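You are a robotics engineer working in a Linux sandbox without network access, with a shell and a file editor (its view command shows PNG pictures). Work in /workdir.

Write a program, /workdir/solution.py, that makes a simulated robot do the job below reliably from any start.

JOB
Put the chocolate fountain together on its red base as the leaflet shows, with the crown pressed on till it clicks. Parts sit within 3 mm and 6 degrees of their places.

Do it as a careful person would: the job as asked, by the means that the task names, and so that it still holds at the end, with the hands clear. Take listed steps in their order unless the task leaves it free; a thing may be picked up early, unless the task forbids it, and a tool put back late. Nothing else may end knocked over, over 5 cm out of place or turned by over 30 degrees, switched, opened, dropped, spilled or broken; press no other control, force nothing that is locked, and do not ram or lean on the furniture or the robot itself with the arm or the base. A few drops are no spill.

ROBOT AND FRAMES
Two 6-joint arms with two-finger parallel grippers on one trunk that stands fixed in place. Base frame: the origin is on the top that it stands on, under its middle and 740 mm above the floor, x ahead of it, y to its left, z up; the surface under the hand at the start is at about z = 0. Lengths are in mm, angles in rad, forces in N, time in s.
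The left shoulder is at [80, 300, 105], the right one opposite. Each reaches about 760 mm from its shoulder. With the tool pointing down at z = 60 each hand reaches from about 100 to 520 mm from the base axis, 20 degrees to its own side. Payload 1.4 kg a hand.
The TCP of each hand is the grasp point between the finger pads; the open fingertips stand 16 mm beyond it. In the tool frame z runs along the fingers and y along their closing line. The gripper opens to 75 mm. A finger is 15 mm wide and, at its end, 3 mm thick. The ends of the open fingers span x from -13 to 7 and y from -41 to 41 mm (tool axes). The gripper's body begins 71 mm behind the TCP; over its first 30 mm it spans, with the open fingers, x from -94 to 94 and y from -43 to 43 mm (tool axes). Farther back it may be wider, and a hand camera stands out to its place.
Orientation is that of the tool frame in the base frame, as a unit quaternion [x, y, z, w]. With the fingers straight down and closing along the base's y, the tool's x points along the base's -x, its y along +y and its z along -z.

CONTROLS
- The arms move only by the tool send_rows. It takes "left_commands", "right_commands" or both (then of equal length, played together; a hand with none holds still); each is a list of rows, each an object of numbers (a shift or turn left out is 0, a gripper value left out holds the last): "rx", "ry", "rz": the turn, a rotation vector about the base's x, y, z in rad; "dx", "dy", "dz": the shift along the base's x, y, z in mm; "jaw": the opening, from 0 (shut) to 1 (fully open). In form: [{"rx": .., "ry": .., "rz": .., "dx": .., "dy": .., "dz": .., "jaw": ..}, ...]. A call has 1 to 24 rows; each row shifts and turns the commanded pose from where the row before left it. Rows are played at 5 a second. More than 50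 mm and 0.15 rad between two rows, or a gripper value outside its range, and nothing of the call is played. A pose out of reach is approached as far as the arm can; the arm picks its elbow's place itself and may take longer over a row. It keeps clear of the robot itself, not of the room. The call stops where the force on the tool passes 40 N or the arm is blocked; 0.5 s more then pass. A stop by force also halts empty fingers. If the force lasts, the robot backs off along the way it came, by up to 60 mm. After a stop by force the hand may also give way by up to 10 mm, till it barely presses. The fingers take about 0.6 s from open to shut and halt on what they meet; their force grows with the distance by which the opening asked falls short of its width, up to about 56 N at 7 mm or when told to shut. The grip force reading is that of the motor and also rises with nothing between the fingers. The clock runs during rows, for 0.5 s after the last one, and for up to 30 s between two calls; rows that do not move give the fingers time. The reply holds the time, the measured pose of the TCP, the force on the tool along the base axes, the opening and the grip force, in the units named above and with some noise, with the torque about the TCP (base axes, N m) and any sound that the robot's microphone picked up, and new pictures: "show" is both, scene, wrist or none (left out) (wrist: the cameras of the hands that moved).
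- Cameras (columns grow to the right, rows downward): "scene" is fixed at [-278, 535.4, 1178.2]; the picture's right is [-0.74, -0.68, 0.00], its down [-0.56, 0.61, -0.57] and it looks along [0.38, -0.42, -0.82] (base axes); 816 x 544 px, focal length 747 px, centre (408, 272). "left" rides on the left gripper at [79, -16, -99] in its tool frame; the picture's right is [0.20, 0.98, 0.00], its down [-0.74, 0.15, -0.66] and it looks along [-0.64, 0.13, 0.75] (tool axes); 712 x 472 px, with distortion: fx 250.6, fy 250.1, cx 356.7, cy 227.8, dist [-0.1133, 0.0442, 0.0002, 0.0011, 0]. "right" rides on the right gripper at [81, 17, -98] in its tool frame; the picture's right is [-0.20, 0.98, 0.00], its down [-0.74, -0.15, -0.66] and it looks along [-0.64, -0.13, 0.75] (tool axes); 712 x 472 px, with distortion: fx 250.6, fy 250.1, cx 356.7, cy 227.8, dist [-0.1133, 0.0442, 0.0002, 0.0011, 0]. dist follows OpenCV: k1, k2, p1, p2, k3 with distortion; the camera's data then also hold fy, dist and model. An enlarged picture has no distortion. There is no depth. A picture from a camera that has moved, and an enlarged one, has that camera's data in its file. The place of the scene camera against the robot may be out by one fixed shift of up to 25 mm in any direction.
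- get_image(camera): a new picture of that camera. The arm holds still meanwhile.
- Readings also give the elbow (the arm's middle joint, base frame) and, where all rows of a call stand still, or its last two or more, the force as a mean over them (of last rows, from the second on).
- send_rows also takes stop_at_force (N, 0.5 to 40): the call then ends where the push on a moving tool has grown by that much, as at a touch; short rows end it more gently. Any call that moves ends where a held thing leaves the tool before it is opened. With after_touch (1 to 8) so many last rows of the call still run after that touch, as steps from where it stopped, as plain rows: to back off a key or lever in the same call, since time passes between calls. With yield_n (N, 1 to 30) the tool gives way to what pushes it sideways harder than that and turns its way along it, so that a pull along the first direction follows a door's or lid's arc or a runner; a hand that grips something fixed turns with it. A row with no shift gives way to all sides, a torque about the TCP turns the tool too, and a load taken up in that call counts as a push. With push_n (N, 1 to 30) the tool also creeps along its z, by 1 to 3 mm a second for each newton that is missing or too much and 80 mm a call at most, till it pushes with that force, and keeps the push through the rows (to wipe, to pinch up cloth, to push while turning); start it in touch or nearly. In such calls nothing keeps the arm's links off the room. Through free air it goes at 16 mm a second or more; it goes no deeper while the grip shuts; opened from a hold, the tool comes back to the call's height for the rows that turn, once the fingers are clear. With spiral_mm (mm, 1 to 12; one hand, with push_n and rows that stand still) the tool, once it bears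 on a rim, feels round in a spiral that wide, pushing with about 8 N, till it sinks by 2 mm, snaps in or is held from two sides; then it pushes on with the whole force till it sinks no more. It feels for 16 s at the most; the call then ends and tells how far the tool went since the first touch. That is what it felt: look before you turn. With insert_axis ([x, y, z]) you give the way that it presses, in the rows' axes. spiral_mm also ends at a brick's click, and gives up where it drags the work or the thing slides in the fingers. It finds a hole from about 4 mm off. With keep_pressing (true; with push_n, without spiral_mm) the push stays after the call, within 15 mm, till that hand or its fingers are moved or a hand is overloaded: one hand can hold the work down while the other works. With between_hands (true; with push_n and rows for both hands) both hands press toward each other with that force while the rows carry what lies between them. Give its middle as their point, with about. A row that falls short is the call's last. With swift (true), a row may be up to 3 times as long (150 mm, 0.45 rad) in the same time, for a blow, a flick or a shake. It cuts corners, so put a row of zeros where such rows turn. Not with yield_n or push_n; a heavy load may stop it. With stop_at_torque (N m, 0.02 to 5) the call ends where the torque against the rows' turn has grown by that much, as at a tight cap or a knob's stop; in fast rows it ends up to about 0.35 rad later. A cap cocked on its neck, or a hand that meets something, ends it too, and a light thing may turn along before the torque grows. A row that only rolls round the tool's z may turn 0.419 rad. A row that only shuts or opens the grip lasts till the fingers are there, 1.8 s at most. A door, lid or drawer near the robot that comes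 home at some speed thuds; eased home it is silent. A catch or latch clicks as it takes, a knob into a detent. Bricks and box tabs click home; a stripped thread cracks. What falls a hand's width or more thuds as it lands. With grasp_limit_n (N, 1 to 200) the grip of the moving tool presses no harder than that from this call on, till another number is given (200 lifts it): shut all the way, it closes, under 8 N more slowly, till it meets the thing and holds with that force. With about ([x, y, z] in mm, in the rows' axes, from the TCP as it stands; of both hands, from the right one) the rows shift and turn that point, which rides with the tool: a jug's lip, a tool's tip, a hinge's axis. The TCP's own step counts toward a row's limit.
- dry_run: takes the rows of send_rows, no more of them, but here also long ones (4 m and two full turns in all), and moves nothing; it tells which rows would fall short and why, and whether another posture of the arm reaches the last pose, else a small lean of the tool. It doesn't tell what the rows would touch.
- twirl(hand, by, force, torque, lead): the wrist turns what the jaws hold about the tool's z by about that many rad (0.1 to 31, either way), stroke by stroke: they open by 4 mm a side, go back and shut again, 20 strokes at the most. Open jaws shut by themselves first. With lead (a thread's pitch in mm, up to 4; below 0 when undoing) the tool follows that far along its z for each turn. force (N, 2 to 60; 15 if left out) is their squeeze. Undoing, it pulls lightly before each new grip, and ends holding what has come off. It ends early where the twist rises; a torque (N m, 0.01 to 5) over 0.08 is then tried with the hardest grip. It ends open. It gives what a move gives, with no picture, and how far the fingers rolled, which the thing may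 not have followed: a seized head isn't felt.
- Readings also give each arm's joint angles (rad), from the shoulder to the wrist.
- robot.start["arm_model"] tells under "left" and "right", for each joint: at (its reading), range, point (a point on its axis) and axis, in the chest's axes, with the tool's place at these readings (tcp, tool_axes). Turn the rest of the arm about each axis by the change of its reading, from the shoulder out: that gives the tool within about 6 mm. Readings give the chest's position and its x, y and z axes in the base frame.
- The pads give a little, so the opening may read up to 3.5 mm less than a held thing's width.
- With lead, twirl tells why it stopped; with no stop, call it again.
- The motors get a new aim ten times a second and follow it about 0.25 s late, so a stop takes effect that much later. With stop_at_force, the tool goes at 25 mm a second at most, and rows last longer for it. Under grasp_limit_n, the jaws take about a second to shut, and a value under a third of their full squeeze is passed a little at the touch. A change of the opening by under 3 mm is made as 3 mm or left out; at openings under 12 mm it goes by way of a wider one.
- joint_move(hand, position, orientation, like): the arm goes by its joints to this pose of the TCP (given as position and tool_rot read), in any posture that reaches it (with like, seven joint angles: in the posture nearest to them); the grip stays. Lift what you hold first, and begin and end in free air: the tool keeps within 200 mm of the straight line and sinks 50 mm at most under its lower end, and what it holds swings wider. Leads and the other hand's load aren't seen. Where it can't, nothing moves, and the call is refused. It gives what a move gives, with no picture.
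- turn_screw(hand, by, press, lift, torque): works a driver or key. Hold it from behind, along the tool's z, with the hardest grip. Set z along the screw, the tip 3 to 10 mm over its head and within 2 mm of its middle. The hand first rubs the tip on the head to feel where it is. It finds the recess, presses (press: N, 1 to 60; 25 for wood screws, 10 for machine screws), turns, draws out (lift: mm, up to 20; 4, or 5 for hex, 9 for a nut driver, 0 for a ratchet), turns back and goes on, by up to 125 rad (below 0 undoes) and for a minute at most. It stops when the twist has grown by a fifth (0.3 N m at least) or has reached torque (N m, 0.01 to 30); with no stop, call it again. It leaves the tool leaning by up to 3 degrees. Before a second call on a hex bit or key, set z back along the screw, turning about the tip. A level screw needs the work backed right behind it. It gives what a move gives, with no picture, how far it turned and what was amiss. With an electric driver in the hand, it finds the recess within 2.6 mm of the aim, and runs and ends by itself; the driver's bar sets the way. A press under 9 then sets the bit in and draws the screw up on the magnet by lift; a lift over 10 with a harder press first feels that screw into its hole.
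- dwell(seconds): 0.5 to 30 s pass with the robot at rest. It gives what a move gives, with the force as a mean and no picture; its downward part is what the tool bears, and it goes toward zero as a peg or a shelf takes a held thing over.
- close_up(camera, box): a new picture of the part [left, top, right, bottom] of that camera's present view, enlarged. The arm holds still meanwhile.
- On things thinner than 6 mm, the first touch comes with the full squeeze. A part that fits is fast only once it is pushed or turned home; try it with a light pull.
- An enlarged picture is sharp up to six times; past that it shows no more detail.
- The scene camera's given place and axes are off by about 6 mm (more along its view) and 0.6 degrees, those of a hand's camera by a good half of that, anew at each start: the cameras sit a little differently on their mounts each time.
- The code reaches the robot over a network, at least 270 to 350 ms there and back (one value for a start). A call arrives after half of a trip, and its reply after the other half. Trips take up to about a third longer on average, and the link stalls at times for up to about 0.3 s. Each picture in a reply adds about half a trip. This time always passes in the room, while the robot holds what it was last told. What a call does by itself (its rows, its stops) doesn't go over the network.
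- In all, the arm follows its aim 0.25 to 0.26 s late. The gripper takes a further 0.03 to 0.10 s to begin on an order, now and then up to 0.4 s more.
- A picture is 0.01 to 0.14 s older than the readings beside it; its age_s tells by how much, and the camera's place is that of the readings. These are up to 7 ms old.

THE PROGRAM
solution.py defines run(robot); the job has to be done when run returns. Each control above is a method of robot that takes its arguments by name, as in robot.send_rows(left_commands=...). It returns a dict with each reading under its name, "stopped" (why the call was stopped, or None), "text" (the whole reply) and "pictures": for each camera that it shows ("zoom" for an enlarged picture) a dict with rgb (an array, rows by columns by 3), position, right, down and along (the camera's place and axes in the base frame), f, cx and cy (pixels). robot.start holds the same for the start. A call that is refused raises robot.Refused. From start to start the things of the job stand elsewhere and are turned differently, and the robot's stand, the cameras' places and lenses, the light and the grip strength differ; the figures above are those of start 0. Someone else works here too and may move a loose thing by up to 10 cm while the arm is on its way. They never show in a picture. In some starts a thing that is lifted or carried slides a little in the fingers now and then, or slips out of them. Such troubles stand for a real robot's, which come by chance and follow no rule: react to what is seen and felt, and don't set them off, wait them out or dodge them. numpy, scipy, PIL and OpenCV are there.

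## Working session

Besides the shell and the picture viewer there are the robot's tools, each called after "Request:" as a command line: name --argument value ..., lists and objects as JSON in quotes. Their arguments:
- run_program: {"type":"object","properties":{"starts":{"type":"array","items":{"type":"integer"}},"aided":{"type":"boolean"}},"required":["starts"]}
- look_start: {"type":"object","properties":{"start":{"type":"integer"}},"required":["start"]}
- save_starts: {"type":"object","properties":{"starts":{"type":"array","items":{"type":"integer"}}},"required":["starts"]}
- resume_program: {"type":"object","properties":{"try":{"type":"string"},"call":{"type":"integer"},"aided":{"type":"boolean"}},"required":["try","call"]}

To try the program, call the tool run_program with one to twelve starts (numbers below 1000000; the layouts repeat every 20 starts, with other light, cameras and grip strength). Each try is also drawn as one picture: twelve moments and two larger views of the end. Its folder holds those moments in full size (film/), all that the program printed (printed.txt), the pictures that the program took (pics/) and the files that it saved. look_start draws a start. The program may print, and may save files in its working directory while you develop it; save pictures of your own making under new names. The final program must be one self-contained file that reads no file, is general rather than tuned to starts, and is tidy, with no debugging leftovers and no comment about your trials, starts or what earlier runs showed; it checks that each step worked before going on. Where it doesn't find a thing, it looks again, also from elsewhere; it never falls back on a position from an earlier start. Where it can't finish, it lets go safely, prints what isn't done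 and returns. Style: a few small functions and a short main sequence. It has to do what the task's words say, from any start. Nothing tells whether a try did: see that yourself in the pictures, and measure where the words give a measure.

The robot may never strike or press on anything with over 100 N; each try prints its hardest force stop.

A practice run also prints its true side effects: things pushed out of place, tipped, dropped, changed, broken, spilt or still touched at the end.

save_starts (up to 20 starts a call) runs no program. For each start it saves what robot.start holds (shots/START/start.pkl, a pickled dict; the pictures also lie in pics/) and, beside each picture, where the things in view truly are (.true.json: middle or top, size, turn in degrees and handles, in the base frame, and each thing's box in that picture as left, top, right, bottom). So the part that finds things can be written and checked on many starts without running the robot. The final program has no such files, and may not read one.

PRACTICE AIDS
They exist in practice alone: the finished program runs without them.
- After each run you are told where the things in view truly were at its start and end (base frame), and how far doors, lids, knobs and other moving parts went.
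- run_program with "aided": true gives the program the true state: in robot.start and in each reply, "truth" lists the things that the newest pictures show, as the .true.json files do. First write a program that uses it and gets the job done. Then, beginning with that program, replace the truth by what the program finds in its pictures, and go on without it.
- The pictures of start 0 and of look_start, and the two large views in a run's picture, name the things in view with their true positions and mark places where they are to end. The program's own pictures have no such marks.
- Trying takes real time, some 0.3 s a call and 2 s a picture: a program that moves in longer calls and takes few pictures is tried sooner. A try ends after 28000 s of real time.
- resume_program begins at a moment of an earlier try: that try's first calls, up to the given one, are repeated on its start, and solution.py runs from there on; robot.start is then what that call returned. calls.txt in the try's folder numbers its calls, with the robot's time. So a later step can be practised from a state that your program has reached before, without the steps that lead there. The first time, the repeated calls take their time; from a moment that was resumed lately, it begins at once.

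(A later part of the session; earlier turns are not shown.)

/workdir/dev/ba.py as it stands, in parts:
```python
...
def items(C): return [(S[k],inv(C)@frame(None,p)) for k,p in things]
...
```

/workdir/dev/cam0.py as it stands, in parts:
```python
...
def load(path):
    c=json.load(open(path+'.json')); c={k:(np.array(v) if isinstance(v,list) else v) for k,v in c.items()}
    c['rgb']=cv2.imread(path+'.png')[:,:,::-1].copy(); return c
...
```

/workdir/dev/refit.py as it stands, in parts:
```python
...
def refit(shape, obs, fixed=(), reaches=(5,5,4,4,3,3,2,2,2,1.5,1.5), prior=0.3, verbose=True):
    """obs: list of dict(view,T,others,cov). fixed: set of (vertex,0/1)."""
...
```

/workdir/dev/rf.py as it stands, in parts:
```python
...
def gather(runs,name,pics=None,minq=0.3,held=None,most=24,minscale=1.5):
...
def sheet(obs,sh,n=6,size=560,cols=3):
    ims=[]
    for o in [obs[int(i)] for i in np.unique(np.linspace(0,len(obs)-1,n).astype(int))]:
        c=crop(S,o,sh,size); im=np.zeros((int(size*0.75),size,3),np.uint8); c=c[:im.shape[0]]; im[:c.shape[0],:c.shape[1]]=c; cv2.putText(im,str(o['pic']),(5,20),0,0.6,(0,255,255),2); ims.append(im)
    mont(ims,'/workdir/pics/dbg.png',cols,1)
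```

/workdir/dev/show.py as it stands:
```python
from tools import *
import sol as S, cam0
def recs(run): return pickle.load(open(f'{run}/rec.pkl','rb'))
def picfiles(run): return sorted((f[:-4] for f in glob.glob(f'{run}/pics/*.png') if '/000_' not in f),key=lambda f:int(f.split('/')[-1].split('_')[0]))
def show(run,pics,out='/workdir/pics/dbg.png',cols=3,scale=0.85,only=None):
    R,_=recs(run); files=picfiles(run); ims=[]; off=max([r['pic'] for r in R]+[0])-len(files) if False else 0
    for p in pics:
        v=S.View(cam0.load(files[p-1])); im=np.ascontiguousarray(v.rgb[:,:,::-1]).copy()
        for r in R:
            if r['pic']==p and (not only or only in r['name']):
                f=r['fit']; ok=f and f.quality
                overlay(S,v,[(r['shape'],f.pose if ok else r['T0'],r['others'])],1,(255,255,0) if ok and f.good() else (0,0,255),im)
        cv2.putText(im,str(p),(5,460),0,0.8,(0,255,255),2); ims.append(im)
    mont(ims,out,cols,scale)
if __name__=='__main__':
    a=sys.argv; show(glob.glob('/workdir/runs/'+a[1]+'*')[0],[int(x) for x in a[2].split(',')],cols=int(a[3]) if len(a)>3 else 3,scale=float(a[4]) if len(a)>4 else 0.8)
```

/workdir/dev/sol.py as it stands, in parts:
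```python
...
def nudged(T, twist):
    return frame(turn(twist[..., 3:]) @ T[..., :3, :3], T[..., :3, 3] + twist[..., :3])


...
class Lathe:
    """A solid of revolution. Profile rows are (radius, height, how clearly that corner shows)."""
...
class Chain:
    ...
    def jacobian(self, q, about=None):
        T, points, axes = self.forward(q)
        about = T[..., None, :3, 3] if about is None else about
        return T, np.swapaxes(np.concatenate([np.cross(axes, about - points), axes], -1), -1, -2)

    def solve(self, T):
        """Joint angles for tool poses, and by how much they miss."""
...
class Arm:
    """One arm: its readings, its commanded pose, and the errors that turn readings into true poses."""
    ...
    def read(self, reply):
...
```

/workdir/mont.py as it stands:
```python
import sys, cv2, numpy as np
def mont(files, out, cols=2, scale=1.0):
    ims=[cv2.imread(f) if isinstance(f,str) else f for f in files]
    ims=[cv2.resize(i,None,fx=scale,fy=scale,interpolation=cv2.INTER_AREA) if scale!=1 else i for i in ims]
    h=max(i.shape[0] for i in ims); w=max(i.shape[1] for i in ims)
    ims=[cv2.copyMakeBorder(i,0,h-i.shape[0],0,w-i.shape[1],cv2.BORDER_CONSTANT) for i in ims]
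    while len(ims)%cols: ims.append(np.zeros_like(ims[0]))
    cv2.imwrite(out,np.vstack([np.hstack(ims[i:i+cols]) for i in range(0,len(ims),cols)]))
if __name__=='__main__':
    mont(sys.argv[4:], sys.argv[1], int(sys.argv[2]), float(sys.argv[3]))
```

```bash
cd /workdir/runs/012_start8; grep -v -E " fit |  step|travelled|jaws" log.txt | cut -c1-200 | sed 's/  */ /g' | grep -v -E "look" | head -100
```

```text
[194] SNAP 3
[194] plan tower right [29. 47.1 59.8] [379.7 -58.4 5.1]
[205] TAKE tower True 30.6 (array([78.8, 0.5, 53.5]), array([0.3, 0.3]))
[214] side view left [ 74.3 232.6 199.4] far 255 angle -90
[227] aligned (270, 1.0) h 268.9 off [ 0.5 -0.2] tilt [-0.1 0. ] lag [ 0.8 1.4 -4.4] F [ 2.1 0.9 -0.4]
[234] lowered (186, 12, 0.3) True h 186.0 off [0.3 0.2] tilt [0.2 0.1] lag [-2. 0.9 -6.5] F [ 4.8 -0.5 2.4]
[242] aligned (184, 0.6) [-0.5 -0.9 0. ] h 183.6 off [-1.1 -0.1] tilt [-0.3 0.1] lag [-2.4 0.8 -7.2] F [3.6 0.2 2.2]
[245] lowered (179.5, 2, 0.2) True h 180.1 off [-1.3 -0.2] tilt [-0.3 0.1] lag [-2.6 0.6 -5.5] F [2.6 0.7 2.4]
[249] lowered (175, 1.3, 0.2, 5) True h 175.5 off [-1.4 -0.5] tilt [ 0. -0.1] lag [-3. -0.2 -4.9] F [3.3 0.3 1.9]
[251] lowered (170, 2.5, 0.3, 7) True h 169.6 off [-0.3 0.7] tilt [ 0.1 -0.1] lag [-2.3 0.7 -5.9] F [ 2.6 -0. 2.2]
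[261] lowered (96.5, 12, 0.3) True h 95.8 off [0.2 0.1] tilt [-0.2 -0.1] lag [-2.6 1.2 -4.1] F [ 1. 0.2 -0.3]
[271] aligned (94.5, 0.6) [-0.5 -0.9 0. ] h 94.1 off [-0.7 -0.4] tilt [-0.2 -0. ] lag [-1.7 0.4 -5.1] F [3. 0. 0.2]
[273] lowered (90.0, 2, 0.2) True h 90.5 off [-0.9 -0.3] tilt [-0.2 -0.1] lag [-2.1 0.2 -4.8] F [ 2.5 -0.6 0.1]
[280] lowered (85.5, 1.3, 0.2, 5) True h 85.4 off [-0. 0.6] tilt [-0.5 -0.1] lag [-0.5 0.8 -1. ] F [2.2 0.5 0.8]
[283] lowered (80.5, 2.5, 0.3, 7) True h 80.7 off [-0.2 -0.5] tilt [-0.1 -0. ] lag [-0.2 0.5 0.8] F [-0.3 -0.6 1.4]
[286] lowered (80, 10, 0.6) True h 78.8 off [ 0.4 -0.3] tilt [-0.1 -0.1] lag [-0.4 0.7 0. ] F [ 0.3 -0.4 0.6]
[290] lowered (72, 3, 0.6, 6) False h 73.4 off [1.8 0.4] tilt [-0.4 -0. ] lag [0.8 1.8 4. ] F [-2.8 0.1 5. ]
[294] LETGO tower True rel [ 0.6 -0.4 74.4] tilt [ 0.1 -0.1] world [294.6 104.6 74.7] [-0.1 -0. ]
[294] SNAP 4
[294] plan large tier right [ 33. -26.2 59.9] [ 265.8 -249.2 4.9]
[307] TAKE large tier True 39.8 (array([30.3, 0.2, 28.6]), array([-0.3, -0.3]))
[314] side view left [ 73.9 233.5 285.7] far 255 angle -90
[319] aligned (208, 1.0) h 208.4 off [0. 0.1] tilt [0.9 0.2] lag [-3.6 0.7 -3.8] F [-0.1 0.4 0.3]
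[322] lowered (179, 12, 0.3) True h 178.4 off [ 0.7 -0.3] tilt [0.3 0.1] lag [-1.7 -0.1 -6.3] F [3.4 0.3 2.9]
[329] aligned (177, 0.6) [-0.5 -0.9 0. ] h 177.1 off [-1.2 -0.2] tilt [0.3 0.1] lag [-2.2 -0. -4.9] F [4. 0.3 2.4]
[331] lowered (172.5, 2, 0.2) True h 172.8 off [-0.5 0. ] tilt [0.2 0.1] lag [-1.9 0.1 -5. ] F [3.2 0.4 2.8]
[334] lowered (168, 1.3, 0.2, 5) True h 167.9 off [-1.1 1.4] tilt [-0. 0.1] lag [-1.6 1.8 -6. ] F [ 4.8 -0.3 3.1]
[336] lowered (163, 2.5, 0.3, 7) True h 163.6 off [-0.8 0.3] tilt [-0. 0.1] lag [-1.8 1.5 -5.6] F [3.7 0.3 1.4]
[351] lowered (55, 10, 0.6) True h 54.0 off [ 0. -0.2] tilt [-0.1 -0.1] lag [-2.6 0. -1.8] F [-3. 0.4 -1.7]
[354] lowered (47, 3, 0.6, 6) True h 46.1 off [-0.2 -0.3] tilt [ 0.1 -0. ] lag [-2.6 -0.3 -1.9] F [ 0.6 -0.5 1.4]
[358] LETGO large tier True rel [ 0.5 0.3 46.8] tilt [0.1 0.1] world [294. 105. 121.1] [-0.1 -0.1]
[358] SNAP 5
[358] plan first sleeve right [37. 65.5 59.9] [ 381.6 -210.6 4.8]
[374] TAKE first sleeve True 39.6 (array([22.1, -0.1, 24.4]), array([-0.6, -0. ]))
[381] side view left [ 73.8 233.1 295.3] far 255 angle -90
[387] aligned (208, 1.0) h 209.4 off [-0.1 -0.8] tilt [ 0.3 -0. ] lag [-1.2 0.7 -0.5] F [-3.9 -0.5 -5.3]
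[388] lowered (197, 12, 0.3) True h 194.6 off [-0.3 -1. ] tilt [ 0.9 -0. ] lag [-1.1 0.3 -3.2] F [5.1 1. 3.9]
[398] aligned (195, 0.6) [-0.5 -0.9 0. ] h 194.1 off [-1.5 -0.1] tilt [ 0.4 -0.1] lag [-2.1 0.4 -3.9] F [-0.6 -0.2 -1.1]
[400] lowered (190.5, 2, 0.2) True h 190.1 off [-0.3 -0.3] tilt [-0.2 -0.1] lag [-0.9 0.1 -4.5] F [4.7 0.5 3.7]
[404] lowered (186, 1.3, 0.2, 5) True h 186.1 off [-1.4 0.3] tilt [0.2 0. ] lag [-0.2 0.7 -3.3] F [ 4.7 -0.7 3.3]
[406] lowered (181, 2.5, 0.3, 7) True h 181.2 off [-1.1 -0.3] tilt [ 0.1 -0. ] lag [-1. 0.4 -3.5] F [2.9 0.5 1.5]
[421] lowered (89, 10, 0.6) True h 89.3 off [0.6 0.1] tilt [-0.4 0. ] lag [0.8 1. 2.1] F [ 1.2 -0.6 1.4]
[426] lowered (81, 3, 0.6, 6) True h 81.2 off [ 2.1 -0.4] tilt [-0.5 0.1] lag [3. 0.9 4.2] F [ 2.5 -0.3 5.3]
[430] LETGO first sleeve True rel [ 0.3 -0.1 81. ] tilt [ 0.2 -0.1] world [294.5 105.3 155.2] [-0.2 0.1]
[430] SNAP 6
[430] plan middle tier right [37. 45.1 59.9] [263.2 -95.6 5. ]
[442] TAKE middle tier True 38.5 (array([29.9, 0.1, 30.5]), array([-0.3, -0.3]))
[449] side view left [ 73.5 232.5 285.5] far 255 angle -90
[460] aligned (208, 1.0) h 208.3 off [ 0.8 -0.5] tilt [-0.2 0.1] lag [2.6 0. 1.4] F [1.4 0.5 3.3]
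[462] lowered (179, 12, 0.3) True h 178.7 off [-2. -0.7] tilt [ 0.9 -0.1] lag [-1.6 -0.2 -4.3] F [5. 0.4 2.8]
[472] aligned (177, 0.6) [-0.5 -0.9 0. ] h 176.8 off [-0.5 -0.1] tilt [ 0.4 -0.3] lag [-1.2 0.4 -4.1] F [ 4.1 -0.1 3.5]
[474] lowered (172.5, 2, 0.2) True h 172.9 off [-2. 1.9] tilt [ 0.2 -0.1] lag [-2.2 2.7 -4. ] F [ 4.7 -0.2 3.2]
[478] lowered (168, 1.3, 0.2, 5) True h 167.6 off [-0.6 -0.6] tilt [ 0. -0.1] lag [-0.6 1.3 -4.1] F [5.2 0. 2.8]
[480] lowered (163, 2.5, 0.3, 7) True h 162.9 off [-1. 0.7] tilt [ 0.1 -0.2] lag [-1.1 2.4 -3.8] F [ 4.8 -1. 3.4]
[490] lowered (101, 10, 0.6) True h 99.1 off [-0.3 -0.1] tilt [0.2 0. ] lag [-1.6 1.8 -4.1] F [4.6 0.3 2.7]
[492] lowered (93, 3, 0.6, 6) True h 93.0 off [-0.3 -0.1] tilt [0. 0.1] lag [-1.7 1.8 -4.1] F [3.6 0.5 2.3]
[496] LETGO middle tier True rel [ 0.1 0.6 92.6] tilt [0.1 0. ] world [293.9 104.6 166.8] [-0.1 0.1]
[496] SNAP 7
[496] plan second sleeve right [41. 2.8 59.9] [ 381.8 -284.3 4.8]
[508] TAKE second sleeve True 39.6 (array([19.6, -0.2, 23.7]), array([-0.8, 0.1]))
[514] side view left [ 73.7 232.5 295.3] far 255 angle -90
[518] aligned (208, 1.0) h 207.4 off [-0.9 -0.3] tilt [0.8 0.5] lag [-0.3 0.8 -0.3] F [3.3 0.4 1.5]
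[519] lowered (197, 12, 0.3) True h 194.7 off [-1.7 -0.5] tilt [1.5 0.5] lag [-0.9 0.6 -2.5] F [4.1 0.4 3.9]
[533] aligned (195, 0.6) [-0.5 -0.9 0. ] h 195.4 off [-0.8 0.1] tilt [ 0.1 -0.1] lag [1.6 1.7 1.4] F [1.2 0.3 2.1]
[534] lowered (190.5, 2, 0.2) True h 190.2 off [-1.4 -0.7] tilt [0.5 0. ] lag [ 1.2 1. -1.8] F [4.5 0.1 4.2]
[558] lowered (186, 1.3, 0.2, 5) False h 187.4 off [1.5 0. ] tilt [-1.3 0.1] lag [20.5 -0.4 26.1] F [ 1. -0.6 12.1]
[577] aligned (195, 0.6) [-0.9 -1.5 0. ] h 195.4 off [-1.4 -0.5] tilt [-0.1 -0.2] lag [-0.7 0.9 1.7] F [-2.1 -0.3 -1.7]
[578] lowered (190.5, 2, 0.2) True h 190.9 off [-2.4 -1. ] tilt [ 0.5 -0.3] lag [-1.2 0.2 -0.7] F [2.8 0.5 2.9]
[593] lowered (186, 1.3, 0.2, 5) False h 188.0 off [ 1.4 -0.6] tilt [-1.3 -0. ] lag [13.8 0.7 15.6] F [2. 0.2 7.6]
[612] aligned (195, 0.6) [-1.2 -0.5 0. ] h 194.8 off [-0.5 0.9] tilt [ 0.2 -0.1] lag [1.5 1.3 1.9] F [-3.8 -0.8 -4.5]
[614] lowered (190.5, 2, 0.2) True h 190.8 off [-1.2 0.9] tilt [ 0.6 -0.1] lag [1.1 1.2 1.3] F [ 2.8 -0.5 2.3]
[641] lowered (186, 1.3, 0.2, 5) False h 186.4 off [1.1 0.2] tilt [-1.1 0.2] lag [25. -1.5 31.4] F [ 0.3 0.4 12.9]
[663] aligned (195, 0.6) [ 0.2 -1.3 0. ] h 195.3 off [-0.8 -0.3] tilt [ 0.2 -0. ] lag [0.1 2.7 0.5] F [3.2 0. 1.9]
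[665] lowered (190.5, 2, 0.2) True h 190.9 off [-1.4 -1.3] tilt [0.3 0. ] lag [-0.4 1.9 0.1] F [4.2 0.2 3.7]
[687] lowered (186, 1.3, 0.2, 5) False h 187.4 off [ 2.4 -0.7] tilt [-1.1 -0. ] lag [19.2 2.4 24.6] F [ 2.1 0.5 10.6]
[699] aligned (195, 0.6) [-0.2 -0.3 0. ] h 195.4 off [0. 0.1] tilt [0. 0.2] lag [-0.3 0.3 2. ] F [-1.4 0. -2.3]
[701] lowered (190.5, 2, 0.2) True h 190.8 off [0.2 0.3] tilt [0.1 0.1] lag [-0. 0.4 1.5] F [4.3 0.2 3.1]
[710] lowered (186, 1.3, 0.2, 5) True h 182.5 off [-2. -0.5] tilt [ 0.6 -0. ] lag [ 1.9 -0.8 4.7] F [ 5.2 -0.7 3.1]
[711] lowered (181, 2.5, 0.3, 7) True h 180.8 off [-2.2 -0. ] tilt [ 0.9 -0. ] lag [ 1. -0.5 4.6] F [1.7 0.3 1.6]
[719] lowered (135, 10, 0.6) True h 134.3 off [-0.6 1. ] tilt [-0.2 -0.3] lag [-0.5 1.2 2.9] F [ 4.6 -0.9 3.4]
[724] lowered (127, 3, 0.6, 6) True h 127.5 off [ 2.1 -0.5] tilt [-0.9 0.1] lag [3.5 0.4 7.6] F [5.4 0. 2.9]
[728] LETGO second sleeve True rel [ 0.1 -1. 126.5] tilt [ 0.1 -0.2] world [293.7 105.1 200.5] [ 0.1 -0.1]
[728] SNAP 8
[728] plan small tier left [ 37. 43.3 -39.9] [365.4 500.9 5. ]
[741] TAKE small tier True 39.2 (array([28.2, 0.1, 29.3]), array([-0.2, -0.2]))
[746] side view right [130. -92.6 285.3] far 255 angle 90
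[754] aligned (208, 1.0) h 206.7 off [-0.1 -0.2] tilt [0. 0.2] lag [-2.4 -1. -2.1] F [ 2.3 -1. 3.2]
[757] lowered (179, 12, 0.3) True h 179.6 off [0.3 0.2] tilt [0.4 0. ] lag [-2.9 -1. -2. ] F [2. 0.2 1.8]
[761] aligned (177, 0.6) [-0.8 0.6 -0. ] h 177.4 off [-0.6 -0.3] tilt [ 0.4 -0.1] lag [-2.3 -1.3 -2.4] F [ 1.9 -0.2 2.2]
[764] lowered (172.5, 2, 0.2) True h 172.6 off [-0.9 0. ] tilt [-0.4 -0.1] lag [-3.5 -0.9 -1.8] F [ 0.8 -0.4 2.8]
[767] lowered (168, 1.3, 0.2, 5) True h 168.5 off [-0.5 -0.3] tilt [0.2 0.1] lag [-2.8 -1.2 -1.9] F [ 1.9 -0.2 2.2]
[769] lowered (163, 2.5, 0.3, 7) True h 163.5 off [-0.8 0. ] tilt [0.1 0.1] lag [-3.3 -0.9 -1.9] F [1.6 0.6 2.7]
[773] lowered (147, 10, 0.6) True h 147.6 off [-1.2 -0.6] tilt [-0.2 0.1] lag [-3.8 -1.3 -1.4] F [2.1 1.2 2.3]
[776] lowered (139, 3, 0.6, 6) True h 139.2 off [0.1 0.4] tilt [-0. 0.1] lag [-3.2 -0.5 -2.2] F [ 1.6 -1.1 2.5]
[780] LETGO small tier True rel [ -0.1 0.2 138.9] tilt [0.1 0. ] world [293.2 103.9 212.9] [-0.1 0. ]
[780] SNAP 9
[780] plan crown left [ 52. 45.4 -40. ] [250.6 493.6 5.1]
[797] TAKE crown True 51.7 (array([20.3, 0.2, 31.2]), array([-0.6, -0.8]))
[803] side view right [129.4 -91.6 295.2] far 255 angle 90
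[808] aligned (208, 1.0) h 207.2 off [ 0.7 -0.1] tilt [0.1 0.1] lag [-2.8 -1.2 -0.2] F [-1.5 -0.4 -1.9]
```

View /workdir/runs/012_start8/film.png

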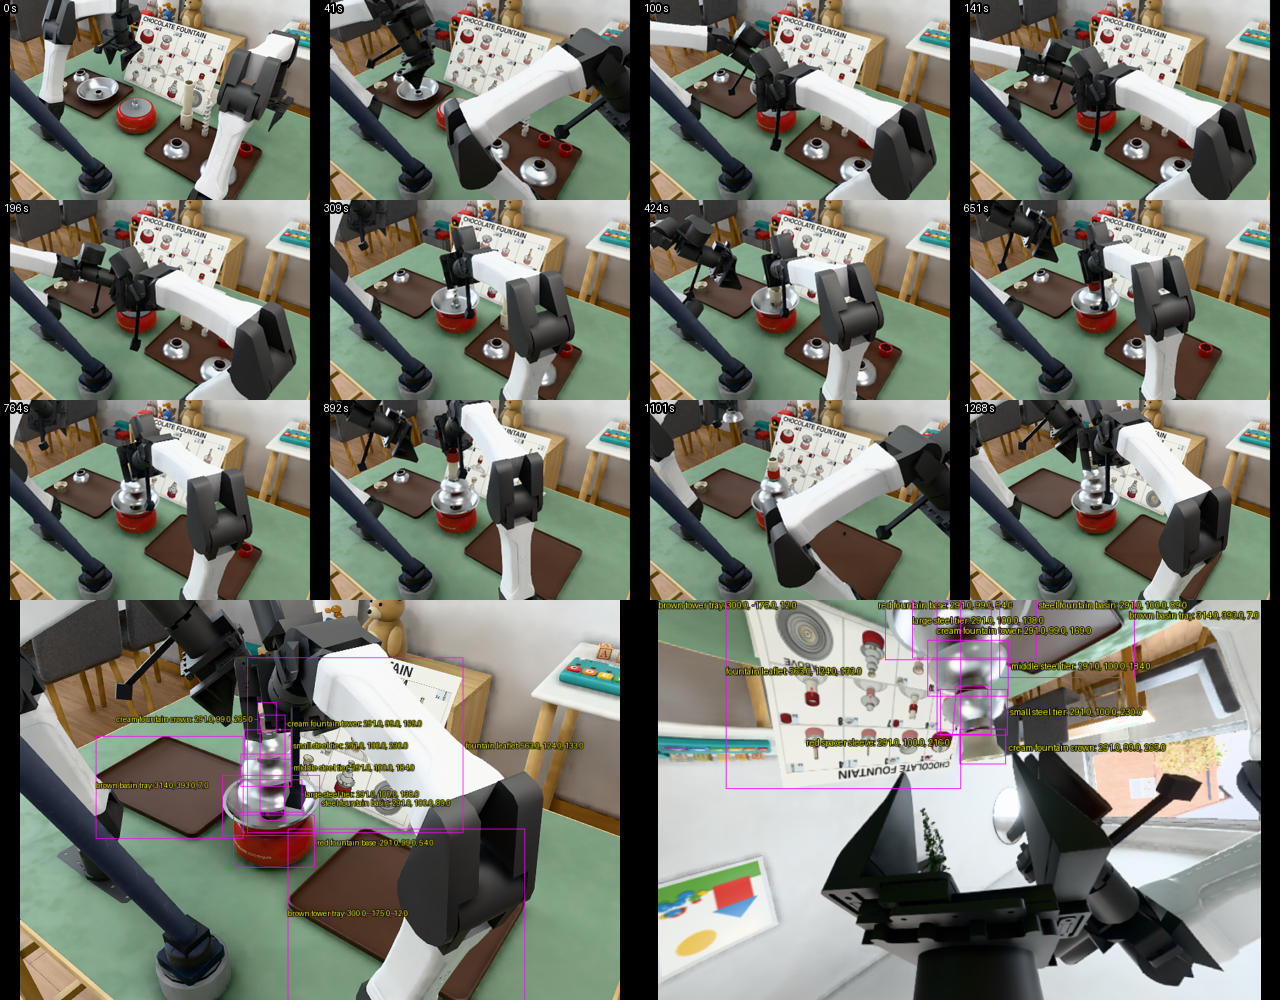

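```bash
cd /workdir/runs/012_start8; f(){ awk -F'[][]' -v a=$1 -v b=$2 '$2>=a && $2<=b' log.txt | grep -v -E "^ |travelled|jaws" | cut -c1-220 | sed 's/  */ /g'; }; f 519 548 | grep -v -E "fit .* (large|middle|small|first|crown|base|basin)"; echo ...; f 699 713 | grep -v " fit "; echo; f 808 860 | grep -v " fit "
```

```text
[519] step h 194.7 off [-1.7 -0.5] tilt [1.5 0.5] lag [-0.9 0.6 -2.5] F [4.1 0.4 3.9]
[519] lowered (197, 12, 0.3) True h 194.7 off [-1.7 -0.5] tilt [1.5 0.5] lag [-0.9 0.6 -2.5] F [4.1 0.4 3.9]
[520] fit p90 r second sleeve* q0.62 n186 t1.00 s0 sh0.86 ok d [-0. 0. 0.1 0.1 0.2 -0. ] sd [1.2 0.5 1.1] at [292.2 102.7 268.4]
[520] fit p90 r tower q0.71 n102 t1.00 s0 sh0.27 ok d [-0.4 0.1 0.3 -0. -0. 0. ] sd [1.2 0.4 1.7] at [293.8 105.1 74.5]
[521] fit p91 l tower q0.48 n125 t0.97 s1 sh0.40 ok d [-0.1 0.2 -0.1 -0.1 0.1 0. ] sd [1.9 0.6 1.7] at [294.2 105.6 74. ]
[521] fit p91 l second sleeve* q0.65 n84 t0.73 s8 sh0.38 ok d [ 2.6 -0.3 -0.8 0.4 -0.2 0. ] sd [1.9 0.7 0.6] at [295. 101.2 267.7]
[521] look h 194.7 off [-1.7 -0.5] tilt [1.5 0.5] -> h 194.2 off [-2.6 0.1] tilt [1.4 0.4] sleeve [288.0, 97.0, 283.0] z267 t1 tower [290.0, 99.0, 169.0] z74 t0
[524] fit p92 r second sleeve* q0.56 n163 t1.00 s15 sh0.86 ok d [-0.1 0. -0.9 0.1 3.1 -0. ] sd [1.2 0.5 1.1] at [293. 104.4 270. ]
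[524] fit p92 r tower q0.61 n106 t1.00 s0 sh0.33 ok d [-0.1 -0. 0. 0. 0. -0. ] sd [1.2 0.4 1.7] at [294.1 105.2 74.2]
[525] fit p93 l tower q0.51 n134 t0.97 s1 sh0.40 ok d [-0.3 0.3 0.2 -0.1 0. 0. ] sd [1.9 0.6 1.7] at [293.9 105.7 74.3]
[525] fit p93 l second sleeve* q0.19 n24 t0.74 s1 sh0.63 BAD d [ 0.6 -0.6 0.3 0.1 0. -0. ] sd [1.9 0.7 0.6] at [293.1 103.8 270.3]
[525] fit p93 l second sleeve* q0.74 n95 t0.61 s1 sh0.38 ok d [ 3.4 -0.6 0.9 3.1 -1.9 0. ] sd [6.3 6. 8. ] at [295.7 102.8 271. ]
[525] look h 196.5 off [ 0.3 -0.1] tilt [-0.5 0.3] -> h 196.9 off [-1.1 -2. ] tilt [-0.8 1.2] sleeve [288.0, 99.0, 286.0] z270 t1 tower [290.0, 99.0, 169.0] z74 t0
[529] fit p94 r second sleeve* q0.61 n186 t1.00 s4 sh0.85 ok d [-0.1 3.1 -0. 0.8 0.7 -0. ] sd [1.2 1.9 1.2] at [289. 104.2 266.2]
[529] fit p94 r tower q0.74 n80 t0.99 s0 sh0.20 ok d [-0.1 0. 0. -0. 0. 0. ] sd [1.2 0.4 1.7] at [294.1 105.3 74.1]
[530] fit p95 l tower q0.53 n93 t0.99 s1 sh0.27 ok d [-0.4 0.2 0.2 -0.1 0. 0. ] sd [1.9 0.6 1.7] at [293.9 105.7 74.3]
[530] fit p95 l second sleeve* q0.60 n74 t0.72 s3 sh0.61 ok d [ 2.2 -0.5 -0.1 0.2 -0.1 -0. ] sd [1.8 0.6 0.6] at [290.9 102.4 265.9]
[530] look h 191.9 off [-2.5 0.3] tilt [0.2 0.1] -> h 192.1 off [-3.8 3.9] tilt [ 0.6 -0.7] sleeve [285.0, 98.0, 281.0] z265 t1 tower [290.0, 99.0, 169.0] z74 t0
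[533] aligned (195, 0.6) [-0.5 -0.9 0. ] h 195.4 off [-0.8 0.1] tilt [ 0.1 -0.1] lag [1.6 1.7 1.4] F [1.2 0.3 2.1]
[534] step h 190.2 off [-1.4 -0.7] tilt [0.5 0. ] lag [ 1.2 1. -1.8] F [4.5 0.1 4.2]
[534] lowered (190.5, 2, 0.2) True h 190.2 off [-1.4 -0.7] tilt [0.5 0. ] lag [ 1.2 1. -1.8] F [4.5 0.1 4.2]
[535] step h 190.1 off [-1.4 -0.7] tilt [ 0.4 -0. ] lag [ 1.1 0.7 -0.6] F [4.1 0.7 4.8]
[536] step h 190.2 off [0.5 0.3] tilt [-0.2 0.1] lag [2.5 1.4 0.8] F [ 3.4 -0.3 5.5]
[537] step h 190.1 off [-0.1 -0.4] tilt [-0.4 -0. ] lag [2.6 0.9 2. ] F [4.1 0.4 5.4]
[538] step h 189.8 off [ 0.9 -0.5] tilt [-0.6 0.1] lag [3.9 0.6 3. ] F [3.2 0.5 6.2]
[539] step h 189.9 off [0.7 0.5] tilt [-0.8 0.2] lag [4.5 1.4 4.3] F [ 1.2 -0.3 3.6]
[540] step h 189.8 off [0.6 0.1] tilt [-0.8 0.1] lag [5.2 1.2 5.5] F [3.3 0.7 6.2]
[541] step h 189.5 off [0.9 0.1] tilt [-1.2 0.3] lag [5.9 1.3 6.5] F [3.1 0.6 5.5]
[542] step h 189.3 off [-0. -0.8] tilt [-0.9 0.2] lag [6. 0.5 7.5] F [-2.5 0.6 0.3]
[543] step h 189.0 off [0.8 0.4] tilt [-0.9 0.1] lag [7.1 1.3 8.5] F [-4.8 -0.7 -0.5]
[544] step h 189.3 off [ 1.7 -0.5] tilt [-1.2 0.1] lag [ 8.7 0.6 10.1] F [ 2.3 -0.8 8.2]
[545] step h 189.1 off [ 1.2 -0.2] tilt [-1.2 0.2] lag [ 9.5 0.8 11.2] F [ 2. -0.2 8.6]
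[546] step h 188.6 off [-0. -0.] tilt [-0.9 0.1] lag [ 9.4 0.8 11.9] F [-0.9 -0.1 3.1]
[547] step h 188.5 off [0.2 0.2] tilt [-0.9 0.2] lag [10. 1. 13.1] F [-4.1 0.1 1.2]
[548] step h 188.8 off [ 2. -0.4] tilt [-1.5 0.2] lag [11.9 0.6 14.7] F [ 2.2 -0.4 9.5]
...
[699] aligned (195, 0.6) [-0.2 -0.3 0. ] h 195.4 off [0. 0.1] tilt [0. 0.2] lag [-0.3 0.3 2. ] F [-1.4 0. -2.3]
[700] step h 193.0 off [-0.7 -0.2] tilt [0.3 0.1] lag [-0.7 0. 1.7] F [ 5.1 -0.5 4.4]
[701] step h 190.8 off [0.2 0.3] tilt [0.1 0.1] lag [-0. 0.4 1.5] F [4.3 0.2 3.1]
[701] lowered (190.5, 2, 0.2) True h 190.8 off [0.2 0.3] tilt [0.1 0.1] lag [-0. 0.4 1.5] F [4.3 0.2 3.1]
[702] step h 190.7 off [ 1.1 -0.1] tilt [-0.2 0.1] lag [0.9 0.2 2.6] F [ 4.9 -0.3 2.6]
[703] step h 190.6 off [0.9 0.5] tilt [-0.3 0.1] lag [1.3 0.8 3.8] F [3.6 0.2 4.4]
[704] step h 190.6 off [ 1.1 -0.9] tilt [-0.7 0.1] lag [ 1.8 -0.4 5.1] F [1. 0.2 0. ]
[705] step h 191.0 off [ 1.1 -1.3] tilt [-0.6 0. ] lag [ 2.5 -1.2 6.8] F [2.7 1. 2.9]
[706] step h 190.9 off [0.6 0.2] tilt [-0.8 0.1] lag [ 2.6 -0.4 8. ] F [-3.2 -0.4 -5. ]
[707] step h 190.1 off [1. 0.7] tilt [-0.8 0. ] lag [3.3 0.2 8.5] F [ 3.4 -0. 5.2]
[708] step h 189.6 off [ 0.5 -0.4] tilt [-0.5 0. ] lag [ 3.5 -0.6 9.2] F [-2.8 0.4 -3. ]
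[709] step h 188.2 off [0. 0.2] tilt [-0.4 0.1] lag [ 3.3 -0.1 9.1] F [0.3 0.6 1.4]
[710] step h 182.5 off [-2. -0.5] tilt [ 0.6 -0. ] lag [ 1.9 -0.8 4.7] F [ 5.2 -0.7 3.1]
[710] lowered (186, 1.3, 0.2, 5) True h 182.5 off [-2. -0.5] tilt [ 0.6 -0. ] lag [ 1.9 -0.8 4.7] F [ 5.2 -0.7 3.1]
[711] step h 180.8 off [-2.2 -0. ] tilt [ 0.9 -0. ] lag [ 1. -0.5 4.6] F [1.7 0.3 1.6]
[711] lowered (181, 2.5, 0.3, 7) True h 180.8 off [-2.2 -0. ] tilt [ 0.9 -0. ] lag [ 1. -0.5 4.6] F [1.7 0.3 1.6]
[713] look h 180.8 off [-2.2 -0. ] tilt [ 0.9 -0. ] -> h 180.1 off [-2.7 0.1] tilt [ 0.5 -0.3] sleeve [288.0, 94.0, 269.0] z254 t1 tower [289.0, 97.0, 170.0] z74 t2

[808] aligned (208, 1.0) h 207.2 off [ 0.7 -0.1] tilt [0.1 0.1] lag [-2.8 -1.2 -0.2] F [-1.5 -0.4 -1.9]
[809] step h 196.3 off [ 0.3 -0.5] tilt [0.2 0.2] lag [-2.8 -1.6 -0.8] F [ 2.8 -0.2 3.7]
[809] lowered (197, 12, 0.3) True h 196.3 off [ 0.3 -0.5] tilt [0.2 0.2] lag [-2.8 -1.6 -0.8] F [ 2.8 -0.2 3.7]
[811] look h 196.3 off [ 0.3 -0.5] tilt [0.2 0.2] -> h 196.1 off [ 1.1 -0.3] tilt [0.4 0.1] crown [291.0, 98.0, 285.0] z270 t1 tower [290.0, 99.0, 169.0] z74 t0
[812] aligned (195, 0.6) [-0.8 0.6 -0. ] h 196.3 off [-1.3 0.3] tilt [0.3 0.3] lag [-3.1 -1.1 -0.5] F [ 3.6 -0.5 3. ]
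[813] step h 193.8 off [-1.2 -0.1] tilt [0. 0.2] lag [-3.3 -1.4 -1. ] F [ 2.7 -0.9 3.9]
[814] step h 191.4 off [-1. -0.3] tilt [0.1 0.2] lag [-3. -1.5 -1.4] F [ 1.5 -0.3 2.8]
[815] step h 191.4 off [-1. -1.] tilt [0.2 0.2] lag [-3. -2.2 -0.1] F [0.7 0.2 2.3]
[816] step h 189.2 off [-1. 0.4] tilt [0.3 0.1] lag [-2.9 -1.4 -1. ] F [2.9 0.2 3.8]
[816] lowered (190.5, 2, 0.2) True h 189.2 off [-1. 0.4] tilt [0.3 0.1] lag [-2.9 -1.4 -1. ] F [2.9 0.2 3.8]
[817] step h 187.4 off [-0.6 -0.1] tilt [0.1 0.1] lag [-2.5 -1.8 -1.5] F [ 2.8 -0.2 3.2]
[818] step h 186.8 off [-0.7 0.4] tilt [0.1 0.1] lag [-2.5 -1.3 -0.9] F [ 2.9 -0. 3. ]
[818] lowered (186, 1.3, 0.2, 5) True h 186.8 off [-0.7 0.4] tilt [0.1 0.1] lag [-2.5 -1.3 -0.9] F [ 2.9 -0. 3. ]
[819] step h 184.7 off [-0.9 -0.1] tilt [-0.1 0.1] lag [-2.8 -1.6 -0.4] F [2.1 0.2 2.2]
[820] step h 181.7 off [-0.8 -0.3] tilt [-0.1 0.1] lag [-2.9 -1.9 -0.9] F [ 2.5 -0.3 2.6]
[820] lowered (181, 2.5, 0.3, 7) True h 181.7 off [-0.8 -0.3] tilt [-0.1 0.1] lag [-2.9 -1.9 -0.9] F [ 2.5 -0.3 2.6]
[822] look h 181.7 off [-0.8 -0.3] tilt [-0.1 0.1] -> h 182.1 off [-0.7 0.2] tilt [-0. 0.1] crown [290.0, 100.0, 271.0] z256 t0 tower [290.0, 99.0, 169.0] z74 t0
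[823] step h 181.0 off [-1.2 -0.1] tilt [-0.1 0.1] lag [-3.3 -2. -0.1] F [2. 0.5 2.8]
[824] step h 180.5 off [-0.3 0.2] tilt [-0.1 0.1] lag [-3. -1.8 0.8] F [0.9 0.5 2.7]
[825] step h 178.4 off [-0.4 0.3] tilt [0.1 0.2] lag [-3. -1.6 0.2] F [ 1.9 -0.5 3.1]
[826] step h 176.6 off [-0.4 0. ] tilt [-0.1 0.1] lag [-3.1 -1.9 -0.1] F [2.5 0.1 3. ]
[827] step h 176.2 off [ 0.4 -0.5] tilt [-0.4 -0.2] lag [-2.5 -2.5 0.9] F [1.5 0.7 5.5]
[828] step h 176.2 off [ 1.8 -0.2] tilt [-0.8 -0.1] lag [-1.3 -2.2 2.3] F [ 0.6 -0.8 5.8]
[829] step h 176.2 off [2.6 0.8] tilt [-1. -0.1] lag [ 0.1 -1.4 3.7] F [ 0.3 -0.2 7.1]
[830] step h 176.1 off [2.6 0.5] tilt [-1.4 -0.2] lag [ 1.1 -1.3 5.1] F [-0. -0.3 7.7]
[831] step h 176.2 off [4.2 1.1] tilt [-1.6 -0.2] lag [ 3.6 -0.5 6.6] F [-3.2 -0.7 2. ]
[832] step h 175.9 off [ 3.8 -0.6] tilt [-1.5 -0.2] lag [ 5.3 -1.6 7.8] F [-3.1 0.6 3.7]
[833] step h 174.8 off [2.3 0.5] tilt [-1.3 -0.3] lag [ 5.7 -0.9 8.2] F [ 0.1 -0.2 9.3]
[834] step h 174.7 off [3.4 0.6] tilt [-1.2 -0.2] lag [ 7.9 -0.5 9.6] F [-2.3 -0.1 8.3]
[835] step h 174.6 off [2.8 0. ] tilt [-1.5 -0.2] lag [ 8.7 -0.8 11. ] F [-0.2 -0.3 10.8]
[836] step h 174.4 off [4.2 0.5] tilt [-1.5 -0.2] lag [11.3 -0.2 12.2] F [-3.6 0.7 7.3]
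[837] step h 174.0 off [ 4.2 -0.7] tilt [-1.9 -0.2] lag [13.1 -1.1 13.2] F [-3.6 -0. 10.1]
[838] step h 174.0 off [3.6 0.2] tilt [-2. -0.2] lag [14.5 -0.6 14.7] F [-2.2 1.3 9.8]
[839] step h 172.9 off [4.8 0.4] tilt [-1.7 -0.2] lag [17.4 -0.3 15.1] F [-3.3 -0.1 11.9]
[840] step h 173.4 off [3.5 0.3] tilt [-2.1 -0.4] lag [18.3 -0.2 17.2] F [-0.9 0.3 13.8]
[841] step h 172.9 off [3.4 0.8] tilt [-1.9 -0.3] lag [19.8 0.4 18.2] F [-1.4 0.8 15.9]
[842] step h 170.8 off [ 3.6 -0.4] tilt [-1.5 -0.3] lag [21.8 -0.3 17.7] F [-2.2 0.3 15. ]
[843] PRESS False h 176.7 off [-6.2 -1.1] tilt [ 1.5 -0. ] lag [13.8 -1. 8.6] F [-1.5 0.1 1.3]
[847] LETGO crown False rel [ -0.1 0.7 176.2] tilt [0. 0.1] world [293. 103.3 250.2] [ 0. -0.1]
[847] Traceback (most recent call last):
```

```bash
cd /workdir/dev; python3 - <<'E'
from tools import *
import show, sol as S
R,C=show.recs('/workdir/runs/012_start8')
for c in C:
    if c[0] in (822,826,828,830,832,834,836,838,840,841,842,843,844):
        t=c[3]['truth']; g=lambda k:[(x['centre'],x['tilt']) for x in t if k in x['name'] and 'tray' not in x['name']]
        print(c[0],g('crown'),g('tower'),g('base'),c[3]['left_wrist_force'],c[3]['left_moment'],c[3]['left_opening'])
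print([c[3]['text'] for c in C if c[0]==842][0][:1500]); print(list(C[-5][3]))
E
grep -o '"name[^}]*}' /workdir/start0/pics/000_scene.true.json 2>/dev/null | head -3; ls /workdir/start0/pics; python3 -c "
import json; d=json.load(open('/workdir/shots/0/pics/000_scene.true.json')); print(list(d)); print({k:v for k,v in d.items() if k!='things'})"
```

```text
000_left.json
000_left.png
000_right.json
000_right.png
000_scene.json
000_scene.png
['time_s', 'things']
{'time_s': 0.0}Traceback (most recent call last):
  File "<stdin>", line 7, in <module>
KeyError: 'left_wrist_force'
```

```bash
cd /workdir/dev; python3 - <<'E'
from tools import *
import show, sol as S
R,C=show.recs('/workdir/runs/012_start8')
for c in C:
    if c[0] in (823,826,828,830,832,834,836,838,840,841,842,843,844):
        t=c[3]['truth']; g=lambda k:[(x['centre'],x['tilt']) for x in t if k in x['name'] and 'tray' not in x['name']]
        print(c[0],g('crown'),g('tower'),g('base'),c[3]['left_wrist_force'],c[3]['left_moment'],c[3]['left_opening'])
print([c[3]['text'] for c in C if c[0]==842][0][:900]); print(list(C[-5][3]))
E
```

```text
823 [([290.0, 100.0, 270.0], 0)] [([290.0, 99.0, 169.0], 0)] [([291.0, 99.0, 54.0], 0)] [1.9, -0.9, 2.8] [0.01, 0.05, 0.03] 51.7
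826 [([290.0, 100.0, 266.0], 0)] [([290.0, 99.0, 169.0], 0)] [([291.0, 99.0, 54.0], 0)] [2.0, -1.5, 3.0] [0.04, 0.08, 0.0] 51.7
828 [([292.0, 98.0, 266.0], 1)] [([291.0, 99.0, 169.0], 0)] [([291.0, 99.0, 54.0], 0)] [0.0, -1.0, 5.8] [0.02, 0.12, 0.03] 51.7
830 [([292.0, 98.0, 266.0], 1)] [([291.0, 98.0, 169.0], 1)] [([291.0, 99.0, 54.0], 0)] [-0.2, -0.2, 7.7] [0.11, 0.05, 0.01] 51.7
832 [([293.0, 97.0, 266.0], 1)] [([292.0, 98.0, 169.0], 1)] [([291.0, 99.0, 54.0], 0)] [-2.0, 2.5, 3.7] [0.04, 0.08, 0.0] 51.7
834 [([293.0, 97.0, 265.0], 1)] [([292.0, 98.0, 169.0], 1)] [([291.0, 99.0, 54.0], 0)] [-1.8, 1.4, 8.3] [0.08, 0.04, 0.0] 51.7
836 [([293.0, 97.0, 265.0], 1)] [([292.0, 98.0, 169.0], 1)] [([291.0, 99.0, 54.0], 0)] [-2.3, 2.8, 7.3] [0.06, 0.01, 0.02] 51.7
838 [([293.0, 96.0, 265.0], 1)] [([292.0, 98.0, 169.0], 1)] [([291.0, 99.0, 54.0], 0)] [-0.8, 2.4, 9.8] [0.06, -0.04, -0.03] 51.7
840 [([293.0, 97.0, 265.0], 1)] [([292.0, 98.0, 169.0], 1)] [([291.0, 99.0, 54.0], 0)] [-0.5, 0.8, 13.8] [0.02, -0.08, 0.03] 51.7
841 [([293.0, 97.0, 265.0], 1)] [([292.0, 98.0, 169.0], 1)] [([291.0, 99.0, 54.0], 0)] [-0.6, 1.5, 15.9] [0.07, -0.08, 0.02] 51.7
842 [([293.0, 97.0, 265.0], 1)] [([292.0, 98.0, 169.0], 1)] [([291.0, 99.0, 54.0], 0)] [-1.5, 1.6, 15.0] [0.01, -0.11, 0.0] 51.7
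843 [([286.0, 102.0, 267.0], 3)] [([288.0, 101.0, 170.0], 2)] [([291.0, 99.0, 54.0], 0)] [-1.1, 1.0, 1.3] [-0.06, -0.14, -0.01] 51.7
844 [([291.0, 99.0, 265.0], 0)] [([291.0, 99.0, 169.0], 0)] [([291.0, 99.0, 54.0], 0)] [1.4, -0.9, 1.9] [0.02, -0.05, 0.01] 74.6
time: 1260.5
left_position: [289.2, 104.1, 275.5]
left_tool_rot: [0.298, 0.901, -0.132, 0.287]
left_wrist_force: [-1.5, 1.6, 15.0]
left_moment: [0.01, -0.11, 0.0]
left_opening: 51.7
left_grip_force: 53.0
left_joint angles: [0.674, -0.166, 0.0, 1.44, 1.227, 1.525, 0.051]
left_elbow: [42.1, 315.0, 365.0]
right_position: [224.3, 1.2, 304.6]
right_tool_rot: [-0.397, 0.799, 0.188, 0.411]
right_wrist_force: [-0.6, 0.2, 0.2]
right_moment: [-0.04, 0.03, 0.03]
right_opening: 74.8
right_grip_force: 0.0
right_joint angles: [1.159, -0.237, 0.0, 1.546, 0.913, 1.787, 0.131]
right_elbow: [43.1, -338.9, 362.1]
left joints allow a turn about the tool's z of: [2.269, -2.094]
chest position: [-0.2, 0.0, 105.0]
chest axes: [[1.0, 0.0, 0.0001], [0.0, 1.0, 0.0], [-0.0001, 0.0, 1.0]]
['stopped', 'text', 'time', 'left_position', 'left_tool_rot', 'left_wrist_force', 'left_moment', 'left_opening', 'left_grip_force', 'left_joint angles', 'left_elbow', 'right_position', 'right_tool_rot', 'right_wrist_force', 'right_moment', 'right_opening', 'right_grip_force', 'right_joint angles', 'right_elbow', "left joints allow a turn about the tool's z of", 'chest position', 'chest axes', 'truth']
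```

View /workdir/start0/pics/000_scene.png

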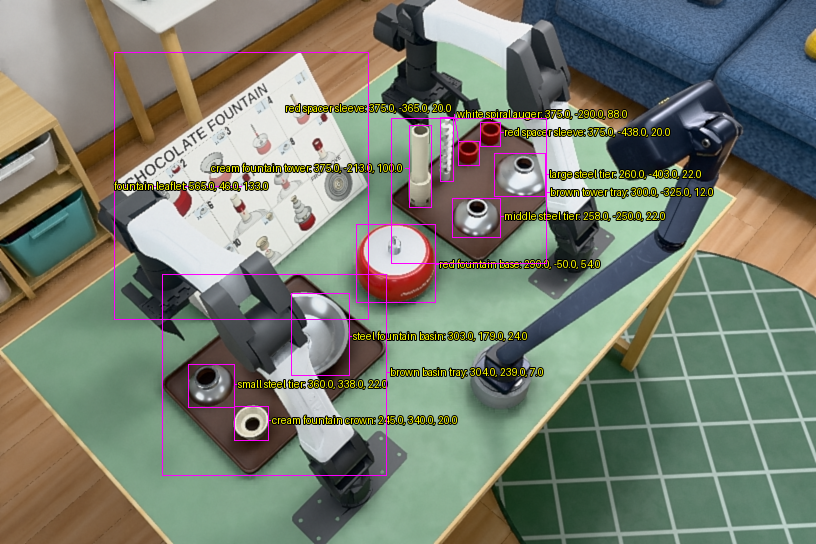

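```bash
cd /workdir/dev; python3 - <<'E'
from tools import *
import show, sol as S
from sol import *
R,C=show.recs('/workdir/runs/012_start8')
start=pickle.load(open('/workdir/shots/8/start.pkl','rb'))
class Rb: pass
Rb.start=start
for side,a,b in (('left',823,843),('right',534,558),('right',614,641)):
    arm=Arm(Rb,side,None); rows=[]; aim=None
    for c in C:
        if a<=c[0]<=b and c[1]=='send_rows':
            arm.read(c[3])
            if aim is None: aim=arm.reading
            else:
                for r in c[2][side+'_commands']: aim=nudged(aim,np.array([r[k] for k in ('dx','dy','dz','rx','ry','rz')]))
            qa=arm.chain.solve(aim)[0]; qr=arm.chain.solve(arm.reading)[0]
            J=arm.chain.jacobian(qr)[1]; w=np.r_[arm.force,1000*np.array(c[3][side+'_moment'])]
            rows.append(np.r_[qr-qa,J.T@w/1000])
    A=np.array(rows); print(side)
    for j in (1,2,3):
        k=np.polyfit(A[:,j],A[:,6+j],1); print(j,'K',k[0].round(1),'res',np.std(np.polyval(k,A[:,j])-A[:,6+j]).round(3),'dq',(A[::2,j]*1000).round(0),'tau',A[::2,6+j].round(2))
E
```

```text
left
1 K 210.1 res 0.767 dq [  0.   3.  -0.  -3.  -7.  -8.  -8. -10.  -8. -15.  -7.] tau [-0.36 -0.5  -1.18 -1.76 -1.08 -2.45 -2.98 -3.43 -3.97 -4.73 -0.77]
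2 K 177.9 res 1.049 dq [  0.  -5.  -2.  -4.  -3.  -5. -10.  -9. -13. -13.  -0.] tau [-0.99 -1.09 -1.78 -2.13 -0.33 -2.87 -3.4  -2.93 -3.63 -5.08 -0.42]
3 K 3.2 res 0.493 dq [   0.    3.   -3.  -16.  -36.  -45.  -56.  -78.  -93. -109.  -81.] tau [-0.7  -0.7  -0.82 -0.66  0.53 -0.89 -1.05 -0.28 -0.63 -1.46  0.06]
right
1 K 148.7 res 0.921 dq [  0.   4.   2.   1.  -7.  -5.  -6. -14.  -6. -12. -11.  -9. -15.] tau [-0.91 -1.7  -2.04 -2.   -0.67 -3.09 -1.56 -3.7  -1.58 -2.41 -3.86 -3.02 -5.11]
2 K 20.4 res 1.281 dq [  0. -12. -11. -14.  -4.  -8. -11.   1. -19. -10. -16. -24. -16.] tau [-1.78 -2.23 -2.48 -2.49 -0.   -3.22 -1.15 -3.73 -0.43 -1.27 -3.21 -1.79 -4.7 ]
3 K -1.0 res 0.841 dq [   0.    1.   -8.  -15.  -30.  -42.  -45.  -70.  -60.  -78.  -84.  -84. -105.] tau [-1.42 -1.44 -1.5  -1.51  0.36 -1.66 -0.35 -1.85  0.45  0.01 -1.21 -0.19 -2.1 ]
right
1 K 216.6 res 0.916 dq [  0.  -9. -11. -12. -13. -17. -19. -16. -19. -18. -18. -31. -24. -25.] tau [-0.44 -1.96 -1.93 -2.78 -0.96 -3.07 -3.39 -1.42 -2.86 -2.61 -2.87 -4.63 -5.42 -5.26]
2 K 44.8 res 1.577 dq [ 0. 14. 15. 14. 11. 16. 15.  8. 12.  4. -1. 19.  5.  2.] tau [-1.   -2.44 -2.47 -3.01  0.06 -3.08 -3.34 -0.2  -2.22 -1.48 -1.47 -3.91 -4.73 -4.76]
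3 K 7.1 res 0.886 dq [   0.  -25.  -35.  -46.  -49.  -67.  -74.  -81.  -98.  -97. -100. -129. -131. -138.] tau [-0.86 -1.5  -1.57 -1.66  0.62 -1.56 -1.66  0.61 -0.79 -0.11  0.04 -1.54 -1.98 -2.08]
```

```bash
cd /workdir/dev; ls /workdir/runs/012_start8/pics/*.png | wc -l; ls /workdir/runs/012_start8/pics/*.png | head -4; python3 - <<'E'
from rf import *
runs=['/workdir/runs/012_start8']
obs=gather(runs,'sleeve',minscale=3,most=30)
print(len(obs),[(o['pic'],round(o['px'])) for o in obs])
sh=Lathe("red", [(17, 0, 0), (19.8,0,0.5),(20.5, 0.7, 0.5), (20.5, 29.3, 0.5), (19.8, 30, 0.5), (17, 30, 1), (17, 0, 0)], 0.9)
sh=refit(sh,obs,fixed={(2,0),(3,0)})
sheet(obs,sh,n=9,size=520)
E
```

```text
158
/workdir/runs/012_start8/pics/228_zoom.png
/workdir/runs/012_start8/pics/233_right.png
/workdir/runs/012_start8/pics/235_zoom.png
/workdir/runs/012_start8/pics/237_zoom.png
30 [(141, 3), (139, 6), (137, 6), (126, 4), (124, 7), (120, 7), (118, 7), (114, 7), (112, 7), (108, 7), (106, 7), (102, 7), (100, 7), (96, 7), (94, 7), (90, 7), (86, 7), (84, 7), (83, 7), (77, 5), (75, 5), (71, 5), (61, 6), (58, 7), (56, 7), (50, 7), (49, 7), (47, 10), (47, 6), (45, 5)]
q [0.59 0.03 0.   0.17 0.03 0.02 0.04 0.05 0.03 0.04 0.04 0.05 0.04 0.07 0.03 0.03 0.59 0.34 0.05 0.   0.   0.   0.   0.03 0.03 0.81 0.82 0.14 0.27 0.03]
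[(17.0, -0.0, 0.0), (19.9, -0.0, 0.5), (20.5, 0.2, 0.5), (20.5, 29.4, 0.5), (18.5, 30.0, 0.5), (17.9, 30.0, 1.0), (17.9, 0.0, 0.0)]Traceback (most recent call last):
  File "<stdin>", line 7, in <module>
  File "/workdir/dev/rf.py", line 21, in sheet
    c=crop(S,o,sh,size); im=np.zeros((int(size*0.75),size,3),np.uint8); c=c[:im.shape[0]]; im[:c.shape[0],:c.shape[1]]=c; cv2.putText(im,str(o['pic']),(5,20),0,0.6,(0,255,255),2); ims.append(im)
  File "/workdir/dev/refit.py", line 42, in crop
    v=o['view']; ol,_=visible_outline(v,sh,o['T'],[],6); uv=v.project(moved(o['T'],ol[0])); lo,hi=uv.min(0)-8,uv.max(0)+8
                                                                                                  ~~~~~~^^^
    return umr_minimum(a, axis, None, out, keepdims, initial, where)
ValueError: zero-size array to reduction operation minimum which has no identity
```

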